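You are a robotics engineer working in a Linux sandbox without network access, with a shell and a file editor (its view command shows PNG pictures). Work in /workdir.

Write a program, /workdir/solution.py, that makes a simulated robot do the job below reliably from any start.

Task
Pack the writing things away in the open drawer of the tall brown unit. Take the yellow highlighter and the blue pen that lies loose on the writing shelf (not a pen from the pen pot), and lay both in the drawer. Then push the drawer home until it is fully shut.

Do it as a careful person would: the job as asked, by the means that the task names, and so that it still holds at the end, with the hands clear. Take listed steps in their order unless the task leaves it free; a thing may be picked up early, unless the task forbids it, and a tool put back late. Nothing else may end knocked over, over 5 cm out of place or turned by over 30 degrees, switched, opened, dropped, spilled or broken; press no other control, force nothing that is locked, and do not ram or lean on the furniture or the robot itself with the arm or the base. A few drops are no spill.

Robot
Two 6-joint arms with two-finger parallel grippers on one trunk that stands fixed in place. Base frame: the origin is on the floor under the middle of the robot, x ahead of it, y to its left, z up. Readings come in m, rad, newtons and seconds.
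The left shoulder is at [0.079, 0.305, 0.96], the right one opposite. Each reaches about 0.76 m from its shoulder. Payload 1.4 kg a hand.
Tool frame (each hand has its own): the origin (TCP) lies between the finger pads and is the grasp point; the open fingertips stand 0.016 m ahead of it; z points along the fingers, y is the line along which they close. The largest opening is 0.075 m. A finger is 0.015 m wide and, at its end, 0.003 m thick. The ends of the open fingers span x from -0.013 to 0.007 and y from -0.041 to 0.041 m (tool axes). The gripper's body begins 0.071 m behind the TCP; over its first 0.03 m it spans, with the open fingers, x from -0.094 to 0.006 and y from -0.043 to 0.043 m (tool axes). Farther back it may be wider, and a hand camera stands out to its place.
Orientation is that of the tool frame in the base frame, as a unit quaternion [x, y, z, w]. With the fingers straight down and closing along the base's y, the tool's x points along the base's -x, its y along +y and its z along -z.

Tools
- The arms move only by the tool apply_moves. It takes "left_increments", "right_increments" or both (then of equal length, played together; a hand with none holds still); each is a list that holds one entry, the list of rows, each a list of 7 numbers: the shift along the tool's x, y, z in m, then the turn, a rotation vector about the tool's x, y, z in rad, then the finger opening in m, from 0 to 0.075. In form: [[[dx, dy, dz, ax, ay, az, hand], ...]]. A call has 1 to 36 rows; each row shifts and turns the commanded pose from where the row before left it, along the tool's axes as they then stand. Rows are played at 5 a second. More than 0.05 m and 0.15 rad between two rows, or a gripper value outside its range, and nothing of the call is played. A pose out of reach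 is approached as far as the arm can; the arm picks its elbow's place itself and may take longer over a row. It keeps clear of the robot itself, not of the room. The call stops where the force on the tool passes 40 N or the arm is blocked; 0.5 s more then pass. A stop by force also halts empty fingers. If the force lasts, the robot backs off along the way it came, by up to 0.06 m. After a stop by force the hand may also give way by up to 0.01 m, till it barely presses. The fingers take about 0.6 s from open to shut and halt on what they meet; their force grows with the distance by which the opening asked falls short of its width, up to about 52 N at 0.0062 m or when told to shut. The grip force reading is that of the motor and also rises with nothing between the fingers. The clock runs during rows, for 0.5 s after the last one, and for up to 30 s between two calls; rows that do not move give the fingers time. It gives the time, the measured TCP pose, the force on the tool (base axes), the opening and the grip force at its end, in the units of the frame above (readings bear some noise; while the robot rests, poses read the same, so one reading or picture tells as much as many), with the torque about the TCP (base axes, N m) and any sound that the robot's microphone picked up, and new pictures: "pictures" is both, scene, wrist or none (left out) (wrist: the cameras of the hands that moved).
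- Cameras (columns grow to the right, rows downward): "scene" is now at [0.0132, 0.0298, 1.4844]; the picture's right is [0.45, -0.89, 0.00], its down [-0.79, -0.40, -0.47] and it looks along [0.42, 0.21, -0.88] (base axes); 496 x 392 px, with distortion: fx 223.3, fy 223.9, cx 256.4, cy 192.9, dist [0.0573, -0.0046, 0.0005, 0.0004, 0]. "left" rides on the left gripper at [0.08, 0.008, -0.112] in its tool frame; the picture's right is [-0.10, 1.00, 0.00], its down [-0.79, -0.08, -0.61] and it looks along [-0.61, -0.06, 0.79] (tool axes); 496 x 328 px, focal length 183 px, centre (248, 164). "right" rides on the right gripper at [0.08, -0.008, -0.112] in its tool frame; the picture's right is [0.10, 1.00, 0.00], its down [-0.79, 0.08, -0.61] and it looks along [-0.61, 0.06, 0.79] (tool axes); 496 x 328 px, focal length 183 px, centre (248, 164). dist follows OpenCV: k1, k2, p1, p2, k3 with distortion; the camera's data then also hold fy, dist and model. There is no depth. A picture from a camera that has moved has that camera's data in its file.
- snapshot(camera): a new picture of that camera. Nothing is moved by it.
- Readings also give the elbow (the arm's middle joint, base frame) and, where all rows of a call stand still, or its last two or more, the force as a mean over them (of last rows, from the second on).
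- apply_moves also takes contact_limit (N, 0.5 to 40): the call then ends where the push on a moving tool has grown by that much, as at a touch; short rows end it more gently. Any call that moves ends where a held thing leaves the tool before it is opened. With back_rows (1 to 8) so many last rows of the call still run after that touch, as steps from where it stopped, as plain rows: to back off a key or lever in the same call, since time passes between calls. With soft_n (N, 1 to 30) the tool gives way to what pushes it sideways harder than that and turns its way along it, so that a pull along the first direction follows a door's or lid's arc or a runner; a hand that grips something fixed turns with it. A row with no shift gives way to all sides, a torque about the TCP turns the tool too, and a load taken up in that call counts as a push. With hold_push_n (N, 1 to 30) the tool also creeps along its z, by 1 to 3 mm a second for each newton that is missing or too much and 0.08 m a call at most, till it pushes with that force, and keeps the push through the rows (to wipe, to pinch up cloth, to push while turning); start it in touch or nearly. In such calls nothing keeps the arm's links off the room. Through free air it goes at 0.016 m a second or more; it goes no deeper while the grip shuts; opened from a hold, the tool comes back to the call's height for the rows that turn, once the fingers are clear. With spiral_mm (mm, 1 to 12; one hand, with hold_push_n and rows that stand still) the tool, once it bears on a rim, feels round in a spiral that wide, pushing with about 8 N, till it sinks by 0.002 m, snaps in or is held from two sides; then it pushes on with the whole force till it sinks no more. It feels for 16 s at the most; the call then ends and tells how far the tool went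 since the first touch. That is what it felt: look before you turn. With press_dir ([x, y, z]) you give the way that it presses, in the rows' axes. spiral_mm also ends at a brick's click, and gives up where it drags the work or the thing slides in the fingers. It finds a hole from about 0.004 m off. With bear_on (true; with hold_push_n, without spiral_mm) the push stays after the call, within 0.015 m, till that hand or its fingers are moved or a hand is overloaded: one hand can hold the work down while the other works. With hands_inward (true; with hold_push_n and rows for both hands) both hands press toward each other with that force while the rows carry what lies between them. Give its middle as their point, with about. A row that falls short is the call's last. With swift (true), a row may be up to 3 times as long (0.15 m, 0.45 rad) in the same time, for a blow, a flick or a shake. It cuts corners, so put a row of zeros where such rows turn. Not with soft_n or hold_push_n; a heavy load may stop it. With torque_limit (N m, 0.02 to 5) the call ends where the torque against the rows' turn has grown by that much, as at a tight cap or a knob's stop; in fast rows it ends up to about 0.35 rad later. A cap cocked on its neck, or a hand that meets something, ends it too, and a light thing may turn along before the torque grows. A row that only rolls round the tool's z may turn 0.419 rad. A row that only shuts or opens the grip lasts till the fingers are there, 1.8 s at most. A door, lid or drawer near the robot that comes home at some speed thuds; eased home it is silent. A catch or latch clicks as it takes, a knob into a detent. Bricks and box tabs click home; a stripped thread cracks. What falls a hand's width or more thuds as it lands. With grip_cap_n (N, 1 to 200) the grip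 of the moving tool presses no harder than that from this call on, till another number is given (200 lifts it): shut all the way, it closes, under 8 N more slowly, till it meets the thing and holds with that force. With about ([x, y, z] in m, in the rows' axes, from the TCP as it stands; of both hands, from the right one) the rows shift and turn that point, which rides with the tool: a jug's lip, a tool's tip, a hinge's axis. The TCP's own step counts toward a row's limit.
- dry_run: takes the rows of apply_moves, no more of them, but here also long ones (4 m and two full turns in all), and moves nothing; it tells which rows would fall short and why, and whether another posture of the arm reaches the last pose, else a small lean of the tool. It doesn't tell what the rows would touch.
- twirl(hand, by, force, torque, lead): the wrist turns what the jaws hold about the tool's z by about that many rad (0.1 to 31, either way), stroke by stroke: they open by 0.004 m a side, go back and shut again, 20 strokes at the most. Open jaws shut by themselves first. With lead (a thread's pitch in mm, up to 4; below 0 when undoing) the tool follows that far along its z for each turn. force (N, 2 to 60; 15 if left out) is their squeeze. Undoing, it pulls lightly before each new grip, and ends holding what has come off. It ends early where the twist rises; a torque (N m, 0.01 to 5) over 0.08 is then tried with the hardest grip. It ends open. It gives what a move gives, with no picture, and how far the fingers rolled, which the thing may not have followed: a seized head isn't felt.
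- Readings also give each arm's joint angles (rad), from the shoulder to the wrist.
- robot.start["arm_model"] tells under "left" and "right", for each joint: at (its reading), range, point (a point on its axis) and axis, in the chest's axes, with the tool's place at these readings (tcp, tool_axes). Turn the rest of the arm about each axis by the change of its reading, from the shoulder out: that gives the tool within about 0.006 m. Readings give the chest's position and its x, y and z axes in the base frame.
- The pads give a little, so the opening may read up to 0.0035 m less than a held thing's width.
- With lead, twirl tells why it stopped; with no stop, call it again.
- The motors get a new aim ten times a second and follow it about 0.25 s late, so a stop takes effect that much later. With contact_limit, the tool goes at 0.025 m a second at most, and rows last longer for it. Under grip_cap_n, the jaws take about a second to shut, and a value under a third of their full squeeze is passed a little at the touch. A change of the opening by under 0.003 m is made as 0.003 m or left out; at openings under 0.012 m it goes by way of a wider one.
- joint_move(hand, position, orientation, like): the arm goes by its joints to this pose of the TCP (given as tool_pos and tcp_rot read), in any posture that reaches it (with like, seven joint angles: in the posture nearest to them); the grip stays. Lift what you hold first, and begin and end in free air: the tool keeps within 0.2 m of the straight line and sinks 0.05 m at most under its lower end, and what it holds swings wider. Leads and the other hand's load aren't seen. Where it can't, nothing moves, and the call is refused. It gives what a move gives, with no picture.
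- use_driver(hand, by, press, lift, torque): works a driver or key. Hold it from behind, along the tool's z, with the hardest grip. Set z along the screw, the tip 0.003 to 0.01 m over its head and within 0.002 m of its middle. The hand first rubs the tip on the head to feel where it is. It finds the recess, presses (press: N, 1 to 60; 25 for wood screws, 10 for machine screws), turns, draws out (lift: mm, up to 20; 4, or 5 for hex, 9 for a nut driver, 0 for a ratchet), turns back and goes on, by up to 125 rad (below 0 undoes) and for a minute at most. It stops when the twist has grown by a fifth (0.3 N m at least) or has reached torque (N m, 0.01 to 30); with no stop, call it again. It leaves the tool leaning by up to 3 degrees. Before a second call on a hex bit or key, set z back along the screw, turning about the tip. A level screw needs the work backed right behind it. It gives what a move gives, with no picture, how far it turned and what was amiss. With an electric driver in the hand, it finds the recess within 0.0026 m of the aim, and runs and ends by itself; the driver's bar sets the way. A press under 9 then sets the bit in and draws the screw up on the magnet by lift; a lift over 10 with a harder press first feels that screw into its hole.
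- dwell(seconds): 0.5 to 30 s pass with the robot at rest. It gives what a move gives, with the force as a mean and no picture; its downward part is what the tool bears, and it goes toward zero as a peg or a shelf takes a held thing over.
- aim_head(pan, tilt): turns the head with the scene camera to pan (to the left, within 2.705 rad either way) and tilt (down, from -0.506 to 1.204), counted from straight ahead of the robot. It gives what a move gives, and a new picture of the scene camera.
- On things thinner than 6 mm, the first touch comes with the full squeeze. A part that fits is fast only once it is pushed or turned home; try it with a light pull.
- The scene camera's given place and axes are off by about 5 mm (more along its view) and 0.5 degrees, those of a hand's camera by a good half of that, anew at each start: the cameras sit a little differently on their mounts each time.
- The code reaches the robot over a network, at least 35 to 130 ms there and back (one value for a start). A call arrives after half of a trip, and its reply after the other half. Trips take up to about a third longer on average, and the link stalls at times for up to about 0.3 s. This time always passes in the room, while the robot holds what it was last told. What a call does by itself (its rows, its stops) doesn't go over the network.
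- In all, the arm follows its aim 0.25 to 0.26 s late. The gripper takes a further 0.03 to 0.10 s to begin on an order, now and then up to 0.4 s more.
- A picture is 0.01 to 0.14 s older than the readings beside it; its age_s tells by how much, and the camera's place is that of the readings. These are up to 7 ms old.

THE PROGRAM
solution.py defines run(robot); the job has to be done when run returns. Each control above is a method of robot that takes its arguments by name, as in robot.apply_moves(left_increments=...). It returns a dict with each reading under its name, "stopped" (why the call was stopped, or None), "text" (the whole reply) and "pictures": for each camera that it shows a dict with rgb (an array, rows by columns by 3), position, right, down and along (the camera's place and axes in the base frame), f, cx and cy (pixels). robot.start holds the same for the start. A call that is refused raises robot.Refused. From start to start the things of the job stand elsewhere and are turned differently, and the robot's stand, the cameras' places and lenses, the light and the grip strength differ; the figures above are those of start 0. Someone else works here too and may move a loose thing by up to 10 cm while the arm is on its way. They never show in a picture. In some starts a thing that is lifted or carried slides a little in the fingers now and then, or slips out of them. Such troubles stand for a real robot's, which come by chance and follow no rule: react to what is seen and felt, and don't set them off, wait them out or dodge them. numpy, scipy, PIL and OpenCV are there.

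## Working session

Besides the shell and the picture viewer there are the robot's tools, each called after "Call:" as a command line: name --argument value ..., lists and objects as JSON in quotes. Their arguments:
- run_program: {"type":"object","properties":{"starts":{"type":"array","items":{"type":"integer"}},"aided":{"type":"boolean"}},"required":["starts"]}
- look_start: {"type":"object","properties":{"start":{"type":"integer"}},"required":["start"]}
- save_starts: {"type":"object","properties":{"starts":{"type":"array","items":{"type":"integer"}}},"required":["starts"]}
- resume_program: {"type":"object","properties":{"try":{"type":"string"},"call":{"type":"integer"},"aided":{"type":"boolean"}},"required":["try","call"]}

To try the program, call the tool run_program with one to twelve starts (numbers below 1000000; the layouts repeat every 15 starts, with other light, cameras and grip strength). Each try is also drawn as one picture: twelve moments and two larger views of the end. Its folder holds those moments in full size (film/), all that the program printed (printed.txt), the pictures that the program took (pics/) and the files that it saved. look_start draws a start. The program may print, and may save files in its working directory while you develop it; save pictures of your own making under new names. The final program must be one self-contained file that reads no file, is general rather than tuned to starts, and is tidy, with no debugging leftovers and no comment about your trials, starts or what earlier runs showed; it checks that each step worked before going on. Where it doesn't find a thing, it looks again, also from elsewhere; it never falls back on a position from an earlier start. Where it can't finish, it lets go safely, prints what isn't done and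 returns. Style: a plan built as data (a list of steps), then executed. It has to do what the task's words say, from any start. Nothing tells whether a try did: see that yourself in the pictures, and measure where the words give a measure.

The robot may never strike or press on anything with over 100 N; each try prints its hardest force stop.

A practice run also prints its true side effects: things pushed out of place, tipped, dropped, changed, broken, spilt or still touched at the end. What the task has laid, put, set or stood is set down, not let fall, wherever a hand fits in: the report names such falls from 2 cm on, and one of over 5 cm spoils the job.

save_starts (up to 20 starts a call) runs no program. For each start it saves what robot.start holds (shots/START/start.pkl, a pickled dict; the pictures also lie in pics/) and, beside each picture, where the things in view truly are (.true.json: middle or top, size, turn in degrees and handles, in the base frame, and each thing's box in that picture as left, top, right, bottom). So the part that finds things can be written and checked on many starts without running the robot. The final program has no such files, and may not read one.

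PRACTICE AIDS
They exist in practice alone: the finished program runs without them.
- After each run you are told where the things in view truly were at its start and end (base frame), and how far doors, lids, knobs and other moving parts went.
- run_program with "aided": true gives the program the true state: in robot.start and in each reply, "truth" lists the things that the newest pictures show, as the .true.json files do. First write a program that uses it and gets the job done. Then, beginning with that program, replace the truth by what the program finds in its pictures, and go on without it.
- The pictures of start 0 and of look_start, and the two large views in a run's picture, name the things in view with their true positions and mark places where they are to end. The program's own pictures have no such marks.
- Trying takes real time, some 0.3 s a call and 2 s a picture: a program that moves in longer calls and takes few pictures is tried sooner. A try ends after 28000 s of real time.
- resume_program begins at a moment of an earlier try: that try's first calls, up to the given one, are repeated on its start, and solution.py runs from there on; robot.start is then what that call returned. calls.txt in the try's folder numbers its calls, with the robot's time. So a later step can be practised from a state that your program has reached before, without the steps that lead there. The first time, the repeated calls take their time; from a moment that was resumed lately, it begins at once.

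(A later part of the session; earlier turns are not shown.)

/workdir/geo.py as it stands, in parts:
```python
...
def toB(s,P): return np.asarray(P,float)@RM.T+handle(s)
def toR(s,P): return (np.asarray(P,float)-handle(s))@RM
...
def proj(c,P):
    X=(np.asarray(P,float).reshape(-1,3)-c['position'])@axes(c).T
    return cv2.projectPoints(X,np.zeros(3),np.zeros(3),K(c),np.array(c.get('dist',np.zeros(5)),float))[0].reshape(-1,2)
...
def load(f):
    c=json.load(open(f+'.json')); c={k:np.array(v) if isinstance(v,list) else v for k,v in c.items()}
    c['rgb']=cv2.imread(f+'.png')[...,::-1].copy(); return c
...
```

View /workdir/view/a.png

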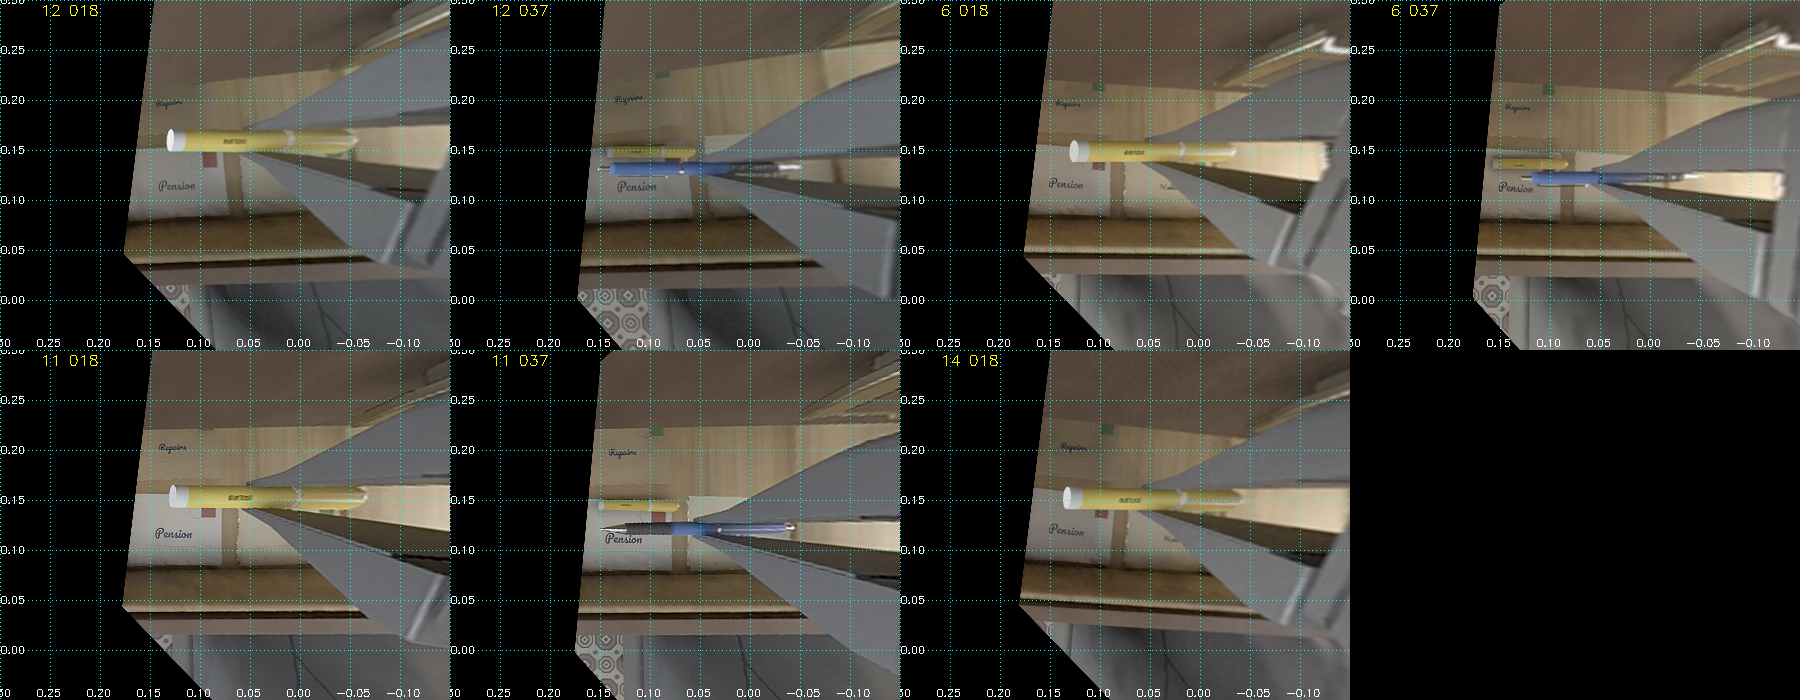

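View /workdir/view/b.png

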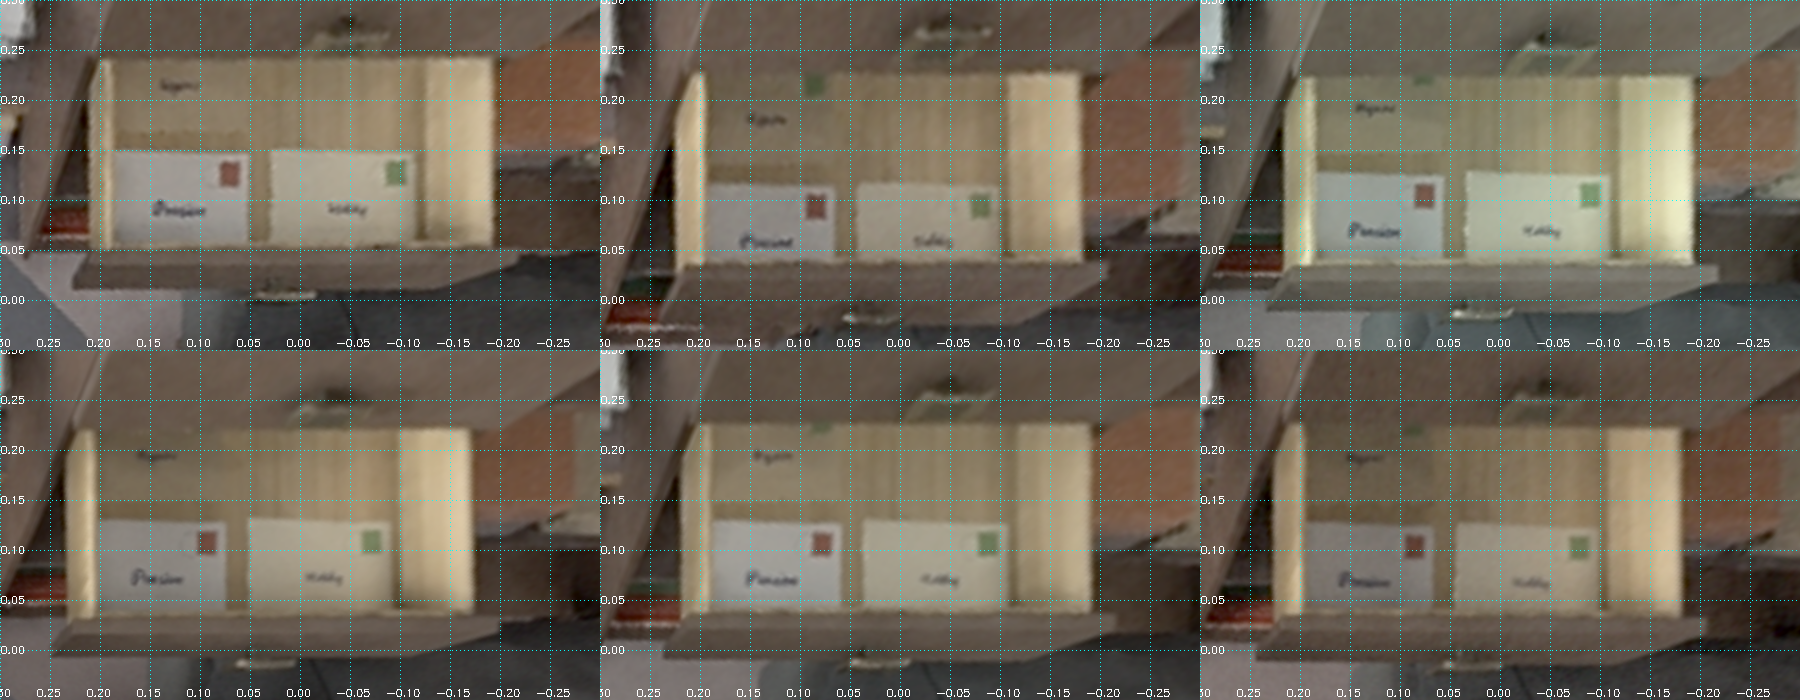

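```bash
mkdir -p /workdir/src; cd /workdir/src; cat > a_head.py <<'EOF'
"""Lay the highlighter and the loose pen in the open drawer, then push the drawer shut.

The head camera finds the drawer, which fixes the room frame: its origin is on the floor
under the middle of the drawer's slot, "depth" runs into the furniture and "side" to the left.
The left hand fetches each thing, guided by its own camera; the right hand shuts the drawer.
Lengths are in metres, angles in radians and forces in newtons.
"""
from collections import Counter, namedtuple
from itertools import product

import cv2
import numpy as np
from scipy.ndimage import gaussian_filter1d
from scipy.optimize import least_squares
from scipy.spatial.transform import Rotation

DEG = np.pi / 180
UP = np.array([0.0, 0.0, 1.0])

# The furniture's dimensions.
SHELF_TOP = 0.72
PAPERS_TOP = 0.745
DRAWER_FLOOR = 0.735
DRAWER_RIM = 0.812
DRAWER_HALF_WIDTH = 0.185
DRAWER_WALL = 0.018
FRONT_BOTTOM, FRONT_TOP = 0.70, 0.83
UNIT_SIDE = 0.26
SHELF_DEPTH = 0.33
MUG_RADIUS, MUG_TOP = 0.054, 0.855

# The robot's dimensions.
ARM_BASE = {"left": np.array([0.06, 0.3, 0.0]), "right": np.array([0.06, -0.3, 0.0])}
SHOULDER_OUT, SHOULDER_HEIGHT = 0.02, 0.96
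UPPER_ARM, FOREARM, FOREARM_CRANK, WRIST_LINK = 0.264, 0.2522, 0.24, 0.074
PITCH_RANGE, ROLL_RANGE = 1.53, 2.05
PLATE = np.array([[-0.08, -0.431, 0.79], [0.16, 0.431, 0.862]])
WRIST = np.array([-0.044, 0.0, -0.166])
PINCH = np.array([-0.003, 0.0, 0.009])
FINGERTIP = 0.016
FINGERS_DOWN = np.diag([-1.0, 1.0, -1.0])


class Failed(Exception):
    """A step did not work."""


def level(angle):
    """The level unit vector at this angle from the base's x."""
    return np.stack([np.cos(angle), np.sin(angle), np.zeros_like(angle)], axis=-1)

EOF
cat > b_vision.py <<'EOF'

# ---------------------------------------------------------------------------- seeing

Bar = namedtuple("Bar", "centre angle length width contrast")


def project(picture, points):
    """Pixel columns and rows of points in the base frame; -1 where the lens can't see them."""
    axes = np.array([picture["right"], picture["down"], picture["along"]])
    x, y, z = np.moveaxis((points - picture["position"]) @ axes.T, -1, 0)
    x, y = x / np.maximum(z, 1e-3), y / np.maximum(z, 1e-3)
    k1, k2, p1, p2, k3 = picture.get("dist", np.zeros(5))
    r2 = x * x + y * y
    gain = 1 + r2 * (k1 + r2 * (k2 + r2 * k3))
    column = picture["f"] * (x * gain + 2 * p1 * x * y + p2 * (r2 + 2 * x * x)) + picture["cx"]
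    row = picture.get("fy", picture["f"]) * (y * gain + 2 * p2 * x * y + p1 * (r2 + 2 * y * y)) + picture["cy"]
    seen = (z > 0.01) & (r2 < 4)
    return np.where(seen, column, -1).astype(np.float32), np.where(seen, row, -1).astype(np.float32)


def top_view(picture, values, centre, angle, along, across):
    """A per-pixel map as it lies on the level plane through centre; columns run along angle."""
    points = centre + along[None, :, None] * level(angle) + across[:, None, None] * level(angle + 90 * DEG)
    return cv2.remap(values, *project(picture, points), cv2.INTER_LINEAR)


def ticks(half, step):
    """Evenly spaced offsets from -half to half."""
    count = int(round(half / step))
    return np.arange(-count, count + 1) * step


def log_colours(picture, grey_points):
    """Log red, green and blue, balanced on points of the robot's own grey surfaces."""
    logs = np.log(cv2.GaussianBlur(picture["rgb"].astype(np.float32), (0, 0), 0.6) + 10)
    column, row = project(picture, grey_points)
    seen = (column >= 0) & (column < logs.shape[1]) & (row >= 0) & (row < logs.shape[0])
    samples = logs[row[seen].astype(int), column[seen].astype(int)] if seen.any() else logs.reshape(-1, 3)
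    cast = np.median(samples - samples.mean(axis=1, keepdims=True), axis=0)
    return np.moveaxis(logs - cast, -1, 0)


def vivid_yellow(red, green, blue):
    return np.maximum(green - blue - np.abs(red - green) - 0.1, 0)


def vivid_blue(red, green, blue):
    return np.maximum(blue - np.maximum(red, (red + green) / 2) - 0.05, 0)


def pale_wood(red, green, blue):
    return np.clip(green - np.median(green) + 0.5 * (green - blue), 0, 1.2)


def cream_glaze(red, green, blue):
    return np.clip(green - blue - np.abs(red - green) / 2 - 0.15, 0, 0.3) / 0.3


def spot_bar(picture, values, centre, angle, half_sizes, length, width):
    """The level bar of this size, within a window, that stands out most from all four sides."""
    step = width / 5
    along, across = (ticks(half + 1.6 * length, step) for half in half_sizes)
    view = top_view(picture, values, centre, angle, along, across)
    inside = np.outer(np.abs(across) <= half_sizes[1], np.abs(along) <= half_sizes[0])
    x, y = np.meshgrid(*[ticks(np.hypot(length, width) / 2, step)] * 2)
    best = None
    for turn in np.arange(0, 180, 5) * DEG:
        c, s = np.cos(turn), np.sin(turn)
        kernel = (np.abs(x * c + y * s) <= length / 2) & (np.abs(y * c - x * s) <= width * 0.4)
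        mean = cv2.filter2D(view, -1, kernel.astype(np.float32) / kernel.sum())
        offsets = np.array([[c * length * 1.1, s * length * 1.1], [-s * width * 1.2, c * width * 1.2]]) / step
        around = [np.roll(mean, (int(round(dy)), int(round(dx))), (0, 1)) for dx, dy in [*offsets, *-offsets]]
        contrast = np.where(inside, mean - np.max(around, axis=0), -np.inf)
        row, column = np.unravel_index(contrast.argmax(), contrast.shape)
        if best is None or contrast[row, column] > best.contrast:
            middle = centre + along[column] * level(angle) + across[row] * level(angle + 90 * DEG)
            best = Bar(middle, angle + turn, length, width, float(contrast[row, column]))
    return best


def edge_pair(profile, offsets, size, blur):
    """Where a profile steps up near -size / 2 and down near size / 2, and how sharply."""
    slope = gaussian_filter1d(profile, blur, order=1)
    play = offsets[-1] - size / 2
    rise = np.where(offsets < min(play - size / 2, 0), slope, -np.inf).argmax()
    fall = np.where(offsets > max(size / 2 - play, 0), slope, np.inf).argmin()
    return offsets[rise], offsets[fall], slope[rise] - slope[fall]


def outline_bar(picture, values, bar, play, step):
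    """Refine a bar's place, angle and size on its four edges, each up to play away."""
    along, across = ticks(bar.length / 2 + play[0], step), ticks(bar.width / 2 + play[1], step)
    fits = []
    for angle in bar.angle + ticks(8, 0.5) * DEG:
        view = top_view(picture, values, bar.centre, angle, along, across)
        near, far, sharpness = edge_pair(view[:, np.abs(along) < 0.42 * bar.length].mean(axis=1),
                                         across, bar.width, 1.5)
        fits.append((sharpness, angle, near, far, view))
    _, angle, near, far, view = max(fits, key=lambda fit: fit[0])
    tail, head, _ = edge_pair(view[(across >= near) & (across <= far)].mean(axis=0), along, bar.length, 4)
    centre = bar.centre + (tail + head) / 2 * level(angle) + (near + far) / 2 * level(angle + 90 * DEG)
    return Bar(centre, angle, head - tail, far - near, bar.contrast)

EOF
cd ..; cat > tv.py <<'EOF'
import pickle,glob,re,sys,time,numpy as np
exec(open('src/a_head.py').read()); exec(open('src/b_vision.py').read())
from geo import toR,toB,handle
np.set_printoptions(precision=3,suppress=True,linewidth=170)
PL=np.array([[x,y,0.86] for x in np.arange(0.04,0.15,0.02) for y in np.arange(-0.15,0.2,0.02)])
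GR=np.array([[x,y,z] for x in (0.0,) for y in np.arange(-0.03,0.031,0.005) for z in np.arange(-0.09,-0.06,0.005)])
def grey(cam,r):
    if cam=='scene': return PL
    return GR@Rotation.from_quat(r[cam+'_tcp_rot']).as_matrix().T+r[cam+'_tool_pos']
if __name__=='__main__':
  ims=[]
  for f in sorted(glob.glob('runs/00[468]_*/log.pkl')):
    s=int(re.search(r'start(\d+)',f)[1]); L=pickle.load(open(f,'rb'))
    for i,(tag,r) in enumerate(L):
        pic=(r.get('pictures') or {}).get('scene')
        if pic is None or i==0: continue
        t=time.time(); lc=log_colours(pic,PL); v=pale_wood(*lc)
        b=spot_bar(pic,v,np.array([0.55,0.05,0.82]),0.,(0.25,0.35),0.40,0.185); o=outline_bar(pic,v,b,(0.05,0.04),0.002)
        m=spot_bar(pic,cream_glaze(*lc),toB(s,[0.224+0.165,0.56,0.79]),45*DEG,(0.165,0.3),0.1,0.1)
        print(f[5:16],i,'drawer',toR(s,b.centre)[:2],toR(s,o.centre)[:2],'ang %.1f L %.3f W %.3f c %.2f'%(o.angle/DEG,o.length,o.width,o.contrast),'mug',toR(s,m.centre)[:2],'%.2f'%m.contrast,'t %.2f'%(time.time()-t))
        if len(ims)<4 and '008' in f and i<8: ims.append(np.hstack([np.clip(g(*lc)*220,0,255).astype(np.uint8) for g in (pale_wood,cream_glaze,vivid_yellow,vivid_blue)]))
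  cv2.imwrite('view/a.png',np.vstack(ims[:3]))
EOF
python3 tv.py
```

```text
004_start12 5 drawer [ 0.122 -0.002] [0.119 0.014] ang 147.0 L 0.412 W 0.168 c 0.46 mug [0.429 0.54 ] 0.53 t 0.08
004_start12 6 drawer [ 0.122 -0.002] [0.132 0.013] ang 147.0 L 0.414 W 0.138 c 0.29 mug [0.429 0.54 ] 0.37 t 0.07
004_start13 5 drawer [0.122 0.004] [0.13  0.003] ang 147.0 L 0.412 W 0.146 c 0.48 mug [0.429 0.54 ] 0.55 t 0.06
004_start13 6 drawer [0.122 0.004] [0.126 0.005] ang 147.0 L 0.410 W 0.148 c 0.32 mug [0.409 0.54 ] 0.36 t 0.07
004_start4/ 5 drawer [0.142 0.025] [0.132 0.024] ang 135.0 L 0.406 W 0.188 c 0.58 mug [0.409 0.54 ] 0.55 t 0.06
004_start4/ 6 drawer [0.273 0.365] [0.288 0.368] ang 117.0 L 0.384 W 0.154 c 0.11 mug [0.409 0.54 ] 0.40 t 0.07
004_start8/ 5 drawer [0.115 0.001] [0.15  0.003] ang 135.5 L 0.404 W 0.186 c 0.54 mug [0.449 0.54 ] 0.60 t 0.07
004_start8/ 6 drawer [ 0.141 -0.025] [0.14  0.004] ang 147.0 L 0.406 W 0.150 c 0.30 mug [0.429 0.54 ] 0.40 t 0.07
006_start0/ 9 drawer [0.146 0.026] [0.147 0.006] ang 147.0 L 0.412 W 0.148 c 0.53 mug [0.369 0.5  ] 0.26 t 0.07
006_start0/ 21 drawer [0.513 0.026] [0.489 0.054] ang 129.5 L 0.354 W 0.204 c 0.50 mug [0.449 0.54 ] 0.52 t 0.06
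006_start0/ 22 drawer [ 0.225 -0.   ] [ 0.226 -0.001] ang 53.0 L 0.350 W 0.110 c 0.36 mug [0.449 0.54 ] 0.49 t 0.06
006_start0/ 25 drawer [0.513 0.026] [0.493 0.046] ang 127.0 L 0.358 W 0.212 c 0.51 mug [0.449 0.54 ] 0.48 t 0.06
006_start0/ 26 drawer [0.146 0.026] [0.145 0.007] ang 147.0 L 0.414 W 0.146 c 0.52 mug [0.389 0.52 ] 0.40 t 0.06
006_start0/ 27 drawer [ 0.12 -0.  ] [0.133 0.005] ang 147.0 L 0.412 W 0.174 c 0.54 mug [0.329 0.5  ] 0.26 t 0.06
006_start0/ 37 drawer [0.513 0.026] [0.5   0.046] ang 128.0 L 0.360 W 0.214 c 0.54 mug [0.449 0.54 ] 0.48 t 0.06
006_start0/ 38 drawer [ 0.225 -0.   ] [ 0.231 -0.006] ang 53.0 L 0.358 W 0.122 c 0.38 mug [0.449 0.54 ] 0.47 t 0.06
006_start0/ 41 drawer [0.513 0.026] [0.5   0.038] ang 127.0 L 0.364 W 0.216 c 0.52 mug [0.449 0.54 ] 0.49 t 0.06
006_start0/ 42 drawer [0.146 0.026] [0.146 0.007] ang 147.0 L 0.414 W 0.148 c 0.49 mug [0.389 0.52 ] 0.41 t 0.06
008_start11 5 drawer [ 0.118 -0.002] [0.132 0.007] ang 147.0 L 0.412 W 0.170 c 0.52 mug [0.409 0.52 ] 0.42 t 0.06
008_start11 19 drawer [ 0.118 -0.002] [0.131 0.007] ang 147.0 L 0.412 W 0.172 c 0.49 mug [0.329 0.52 ] 0.30 t 0.06
008_start11 33 drawer [ 0.118 -0.002] [0.131 0.007] ang 147.0 L 0.412 W 0.172 c 0.45 mug [0.329 0.52 ] 0.28 t 0.06
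008_start11 41 drawer [-0.196 -0.054] [-0.228 -0.028] ang 52.0 L 0.390 W 0.172 c 0.53 mug [0.329 0.52 ] 0.28 t 0.06
008_start12 5 drawer [ 0.122 -0.002] [0.118 0.013] ang 147.0 L 0.412 W 0.170 c 0.46 mug [0.429 0.54 ] 0.53 t 0.07
008_start12 19 drawer [ 0.122 -0.002] [0.118 0.012] ang 147.0 L 0.414 W 0.170 c 0.41 mug [0.389 0.54 ] 0.42 t 0.07
008_start12 33 drawer [ 0.122 -0.002] [0.118 0.013] ang 147.0 L 0.412 W 0.170 c 0.39 mug [0.389 0.52 ] 0.39 t 0.07
008_start12 41 drawer [-0.27  -0.028] [-0.25  -0.033] ang 37.0 L 0.406 W 0.112 c 0.55 mug [0.389 0.52 ] 0.39 t 0.07
008_start14 5 drawer [ 0.118 -0.002] [0.132 0.016] ang 137.0 L 0.408 W 0.186 c 0.47 mug [0.429 0.54 ] 0.52 t 0.07
008_start14 19 drawer [ 0.118 -0.002] [0.125 0.016] ang 142.0 L 0.410 W 0.174 c 0.40 mug [0.329 0.52 ] 0.35 t 0.07
008_start14 33 drawer [ 0.118 -0.002] [0.125 0.016] ang 142.0 L 0.410 W 0.174 c 0.39 mug [0.329 0.52 ] 0.34 t 0.07
008_start14 41 drawer [-0.17  -0.028] [-0.162 -0.011] ang 53.0 L 0.428 W 0.180 c 0.52 mug [0.329 0.52 ] 0.34 t 0.07
008_start4/ 5 drawer [0.142 0.025] [0.132 0.024] ang 135.0 L 0.406 W 0.188 c 0.60 mug [0.409 0.54 ] 0.55 t 0.07
008_start4/ 19 drawer [ 0.116 -0.001] [0.132 0.024] ang 135.5 L 0.406 W 0.188 c 0.53 mug [0.329 0.54 ] 0.25 t 0.07
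008_start6/ 5 drawer [ 0.118 -0.002] [0.134 0.004] ang 137.0 L 0.408 W 0.188 c 0.54 mug [0.429 0.52 ] 0.47 t 0.07
008_start6/ 19 drawer [ 0.118 -0.002] [0.134 0.004] ang 137.0 L 0.408 W 0.188 c 0.49 mug [0.309 0.5  ] 0.24 t 0.07
008_start6/ 33 drawer [ 0.118 -0.002] [0.134 0.004] ang 137.0 L 0.408 W 0.188 c 0.46 mug [0.309 0.5  ] 0.23 t 0.07
008_start6/ 41 drawer [-0.196 -0.054] [-0.209 -0.047] ang 46.0 L 0.354 W 0.184 c 0.65 mug [0.309 0.5  ] 0.23 t 0.07
008_start8/ 5 drawer [0.115 0.001] [0.15  0.003] ang 135.5 L 0.404 W 0.186 c 0.54 mug [0.449 0.54 ] 0.60 t 0.07
008_start8/ 19 drawer [0.115 0.001] [0.15  0.003] ang 135.5 L 0.404 W 0.186 c 0.50 mug [0.349 0.52 ] 0.32 t 0.07
```

View /workdir/view/a.png

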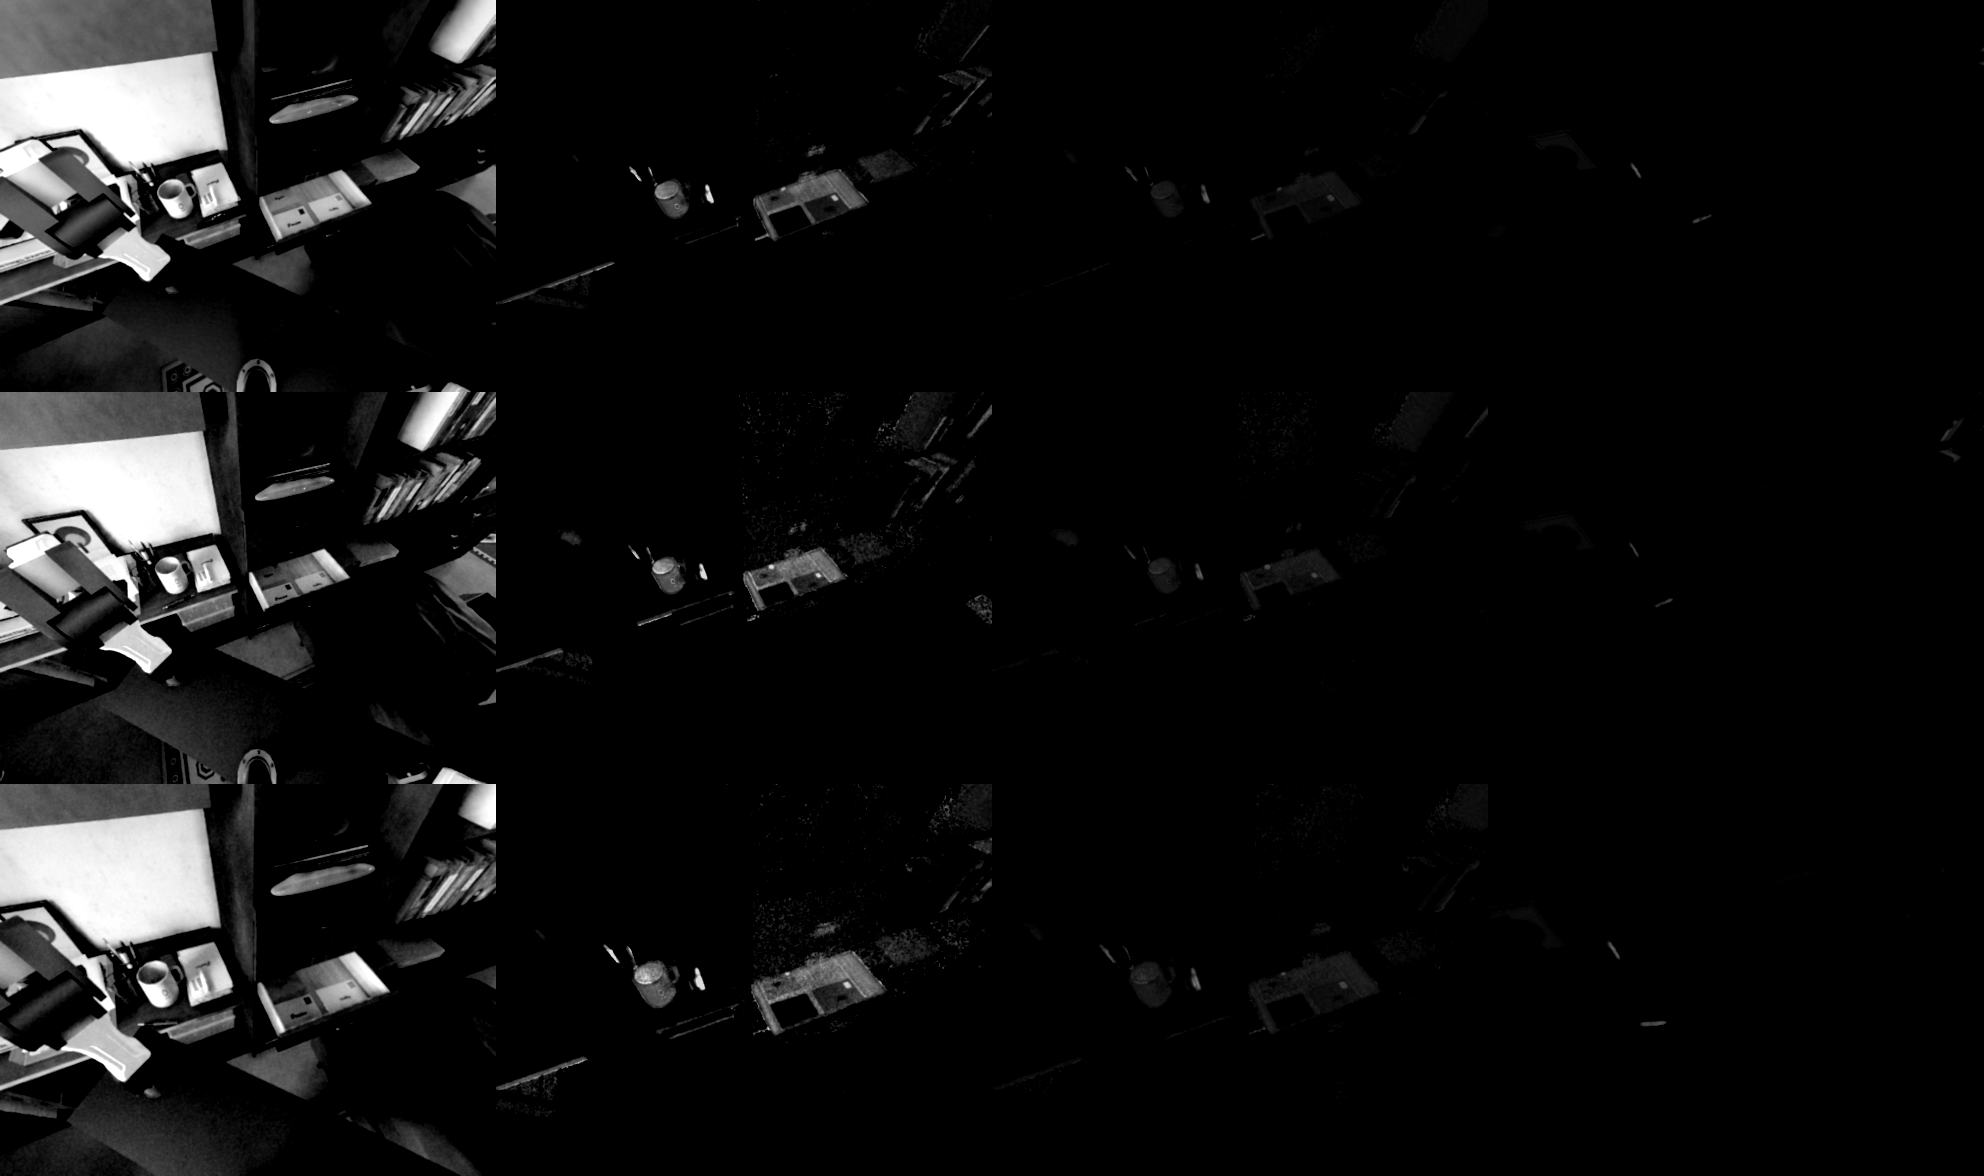

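```bash
cd /workdir; python3 - <<'EOF'
s=open('src/b_vision.py').read()
a=s.index('def pale_wood'); b=s.index('def edge_pair')
s=s[:a]+'''def pale_wood(red, green, blue):
    return np.clip(green - np.median(green), 0, 0.7) * np.clip((red + green - 2 * blue) / 0.5, 0, 1) / 0.7


def cream_glaze(red, green, blue):
    return np.clip((green - blue - 0.15) / 0.15, 0, 1) * np.clip((green - np.median(green) + 0.3) / 0.3, 0, 1)


def mean_over(view, patch):
    """The mean of a view under a patch, for every place of the patch."""
    return cv2.filter2D(view, -1, patch.astype(np.float32) / patch.sum())


def spot_bar(picture, values, window, length, width, step):
    """The level bar of this size in the window that stands out most from all four sides."""
    reach = length / 2 + 14 * step
    along, across = ticks(window.length / 2 + reach, step), ticks(window.width / 2 + reach, step)
    view = top_view(picture, values, window.centre, window.angle, along, across)
    inside = np.outer(np.abs(across) <= window.width / 2, np.abs(along) <= window.length / 2)
    x, y = np.meshgrid(*[ticks(np.hypot(reach, width / 2), step)] * 2)
    found = []
    for turn in np.arange(0, 180, 5) * DEG:
        u, v = x * np.cos(turn) + y * np.sin(turn), y * np.cos(turn) - x * np.sin(turn)
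        beside, between = np.abs(u) <= length / 2, np.abs(v) <= max(width / 2 - step, step)
        flanks = [beside & (np.abs(sign * v - width / 2 - 3.5 * step) <= 2 * step) for sign in (-1, 1)]
        ends = [between & (np.abs(sign * u - length / 2 - 9 * step) <= 5 * step) for sign in (-1, 1)]
        around = np.max([mean_over(view, patch) for patch in flanks + ends], axis=0)
        contrast = np.where(inside, mean_over(view, beside & between) - around, -np.inf)
        row, column = np.unravel_index(contrast.argmax(), contrast.shape)
        centre = window.centre + along[column] * level(window.angle) + across[row] * level(window.angle + 90 * DEG)
        found.append(Bar(centre, window.angle + turn, length, width, float(contrast[row, column])))
    return max(found, key=lambda bar: bar.contrast)


def spot_upright(picture, values, window, height, radius):
    """The foot of the upright round thing in the window: what fills its outline at all heights."""
    step = 0.004
    along, across = ticks(window.length / 2, step), ticks(window.width / 2, step)
    views = [top_view(picture, values, window.centre + share * height * UP, window.angle, along, across)
             for share in (0, 0.5, 1)]
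    disc = np.hypot(*np.meshgrid(*[ticks(radius, step)] * 2)) <= radius
    filled = mean_over(np.min(views, axis=0), disc)
    rows, columns = np.nonzero(filled >= 0.9 * filled.max())
    centre = (window.centre + np.median(along[columns]) * level(window.angle)
              + np.median(across[rows]) * level(window.angle + 90 * DEG))
    return Bar(centre, 0.0, 2 * radius, 2 * radius, float(filled.max()))


'''+s[b:]
s=s.replace('Bar = namedtuple("Bar", "centre angle length width contrast")','Bar = namedtuple("Bar", "centre angle length width contrast", defaults=[0.0])')
open('src/b_vision.py','w').write(s)
t=open('tv.py').read()
t=t.replace("b=spot_bar(pic,v,np.array([0.55,0.05,0.82]),0.,(0.25,0.35),0.40,0.185); o=outline_bar(pic,v,b,(0.05,0.04),0.002)","b=spot_bar(pic,v,Bar(np.array([0.55,0.05,0.82]),0.,0.5,0.7),0.40,0.185,0.006); o=outline_bar(pic,lc[1],b,(0.04,0.035),0.002)")
t=t.replace("m=spot_bar(pic,cream_glaze(*lc),toB(s,[0.224+0.165,0.56,0.79]),45*DEG,(0.165,0.3),0.1,0.1)","m=spot_upright(pic,cream_glaze(*lc),Bar(toB(s,[0.224+0.165,0.56,0.72]),45*DEG,0.33,0.6),0.135,0.054)")
open('tv.py','w').write(t)
EOF
python3 tv.py
```

```text
004_start12 5 drawer [0.134 0.011] [0.138 0.017] ang 135.0 L 0.412 W 0.192 c 0.51 mug [0.373 0.524] 0.90 t 0.45
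004_start12 6 drawer [0.143 0.011] [0.138 0.014] ang 135.0 L 0.414 W 0.190 c 0.24 mug [0.369 0.52 ] 0.19 t 0.43
004_start13 5 drawer [ 0.134 -0.011] [0.136 0.004] ang 135.0 L 0.406 W 0.192 c 0.56 mug [0.373 0.52 ] 0.90 t 0.42
004_start13 6 drawer [0.13  0.001] [0.113 0.004] ang 138.0 L 0.406 W 0.214 c 0.24 mug [0.365 0.52 ] 0.13 t 0.42
004_start4/ 5 drawer [0.132 0.021] [0.132 0.026] ang 135.0 L 0.410 W 0.188 c 0.60 mug [0.361 0.536] 0.47 t 0.42
004_start4/ 6 drawer [0.306 0.381] [0.303 0.378] ang 128.0 L 0.380 W 0.226 c 0.06 mug [0.329 0.384] 0.03 t 0.44
004_start8/ 5 drawer [ 0.153 -0.   ] [0.152 0.004] ang 135.5 L 0.408 W 0.190 c 0.57 mug [0.385 0.516] 0.63 t 0.45
004_start8/ 6 drawer [0.157 0.004] [0.152 0.008] ang 132.0 L 0.410 W 0.186 c 0.17 mug [0.361 0.368] 0.02 t 0.46
006_start0/ 9 drawer [ 0.146 -0.001] [0.148 0.006] ang 135.0 L 0.410 W 0.192 c 0.63 mug [0.385 0.488] 0.25 t 0.45
006_start0/ 21 drawer [0.142 0.004] [0.126 0.008] ang 135.0 L 0.412 W 0.148 c 0.55 mug [0.385 0.528] 0.73 t 0.45
006_start0/ 22 drawer [0.138 0.008] [0.124 0.008] ang 135.5 L 0.412 W 0.144 c 0.39 mug [0.385 0.52 ] 0.84 t 0.45
006_start0/ 25 drawer [0.142 0.004] [0.148 0.007] ang 135.0 L 0.410 W 0.192 c 0.53 mug [0.385 0.524] 0.79 t 0.45
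006_start0/ 26 drawer [0.146 0.008] [0.148 0.007] ang 135.0 L 0.410 W 0.192 c 0.63 mug [0.361 0.52 ] 0.09 t 0.45
006_start0/ 27 drawer [0.146 0.008] [0.148 0.007] ang 135.0 L 0.410 W 0.192 c 0.64 mug [0.381 0.484] 0.03 t 0.45
006_start0/ 37 drawer [0.142 0.004] [0.148 0.007] ang 135.0 L 0.410 W 0.192 c 0.50 mug [0.385 0.524] 0.78 t 0.45
006_start0/ 38 drawer [0.142 0.004] [0.148 0.008] ang 135.0 L 0.412 W 0.192 c 0.35 mug [0.385 0.52 ] 0.83 t 0.46
006_start0/ 41 drawer [0.142 0.004] [0.148 0.007] ang 135.0 L 0.410 W 0.192 c 0.48 mug [0.385 0.524] 0.81 t 0.46
006_start0/ 42 drawer [0.146 0.008] [0.148 0.007] ang 135.0 L 0.410 W 0.192 c 0.60 mug [0.365 0.52 ] 0.11 t 0.44
008_start11 5 drawer [0.137 0.007] [0.138 0.008] ang 135.0 L 0.414 W 0.190 c 0.64 mug [0.373 0.516] 0.83 t 0.43
008_start11 19 drawer [0.133 0.003] [0.138 0.008] ang 135.0 L 0.414 W 0.190 c 0.62 mug [0.321 0.52 ] 0.03 t 0.43
008_start11 33 drawer [0.133 0.003] [0.138 0.008] ang 135.0 L 0.414 W 0.190 c 0.59 mug [0.317 0.52 ] 0.01 t 0.43
008_start11 41 drawer [ 0.175 -0.328] [ 0.178 -0.318] ang 133.0 L 0.404 W 0.148 c 0.12 mug [0.319 0.518] 0.01 t 0.44
008_start12 5 drawer [0.139 0.016] [0.139 0.016] ang 135.0 L 0.412 W 0.192 c 0.50 mug [0.373 0.524] 0.88 t 0.45
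008_start12 19 drawer [0.134 0.011] [0.138 0.016] ang 135.0 L 0.410 W 0.192 c 0.45 mug [0.349 0.512] 0.13 t 0.44
008_start12 33 drawer [0.134 0.011] [0.138 0.015] ang 135.0 L 0.412 W 0.192 c 0.43 mug [0.345 0.528] 0.07 t 0.44
008_start12 41 drawer [0.168 0.444] [0.155 0.445] ang 82.0 L 0.436 W 0.194 c 0.13 mug [0.345 0.524] 0.06 t 0.43
008_start14 5 drawer [0.133 0.011] [0.135 0.017] ang 134.5 L 0.412 W 0.192 c 0.51 mug [0.377 0.526] 0.82 t 0.43
008_start14 19 drawer [0.133 0.011] [0.135 0.017] ang 134.5 L 0.412 W 0.192 c 0.45 mug [0.321 0.532] 0.02 t 0.45
008_start14 33 drawer [0.133 0.011] [0.135 0.017] ang 134.5 L 0.412 W 0.192 c 0.44 mug [0.321 0.532] 0.01 t 0.45
008_start14 41 drawer [-0.041  0.134] [-0.048  0.129] ang 132.5 L 0.436 W 0.150 c 0.08 mug [0.319 0.532] 0.01 t 0.46
008_start4/ 5 drawer [0.132 0.021] [0.132 0.026] ang 135.0 L 0.410 W 0.188 c 0.61 mug [0.361 0.532] 0.47 t 0.47
008_start4/ 19 drawer [0.132 0.021] [0.132 0.026] ang 135.0 L 0.410 W 0.188 c 0.58 mug [0.297 0.544] 0.01 t 0.48
008_start6/ 5 drawer [ 0.129 -0.001] [0.135 0.006] ang 135.0 L 0.414 W 0.192 c 0.58 mug [0.369 0.512] 0.45 t 0.45
008_start6/ 19 drawer [ 0.129 -0.001] [0.135 0.006] ang 135.0 L 0.414 W 0.192 c 0.53 mug [0.291 0.52 ] 0.00 t 0.42
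008_start6/ 33 drawer [ 0.129 -0.001] [0.135 0.006] ang 135.0 L 0.414 W 0.192 c 0.51 mug [0.261 0.524] 0.00 t 0.42
008_start6/ 41 drawer [-0.198 -0.048] [-0.209 -0.037] ang 49.0 L 0.356 W 0.216 c 0.14 mug [0.249 0.5  ] 0.00 t 0.42
008_start8/ 5 drawer [ 0.153 -0.   ] [0.152 0.004] ang 135.5 L 0.408 W 0.190 c 0.57 mug [0.385 0.516] 0.59 t 0.42
008_start8/ 19 drawer [ 0.153 -0.   ] [0.152 0.004] ang 135.5 L 0.408 W 0.190 c 0.55 mug [0.345 0.524] 0.09 t 0.42
```

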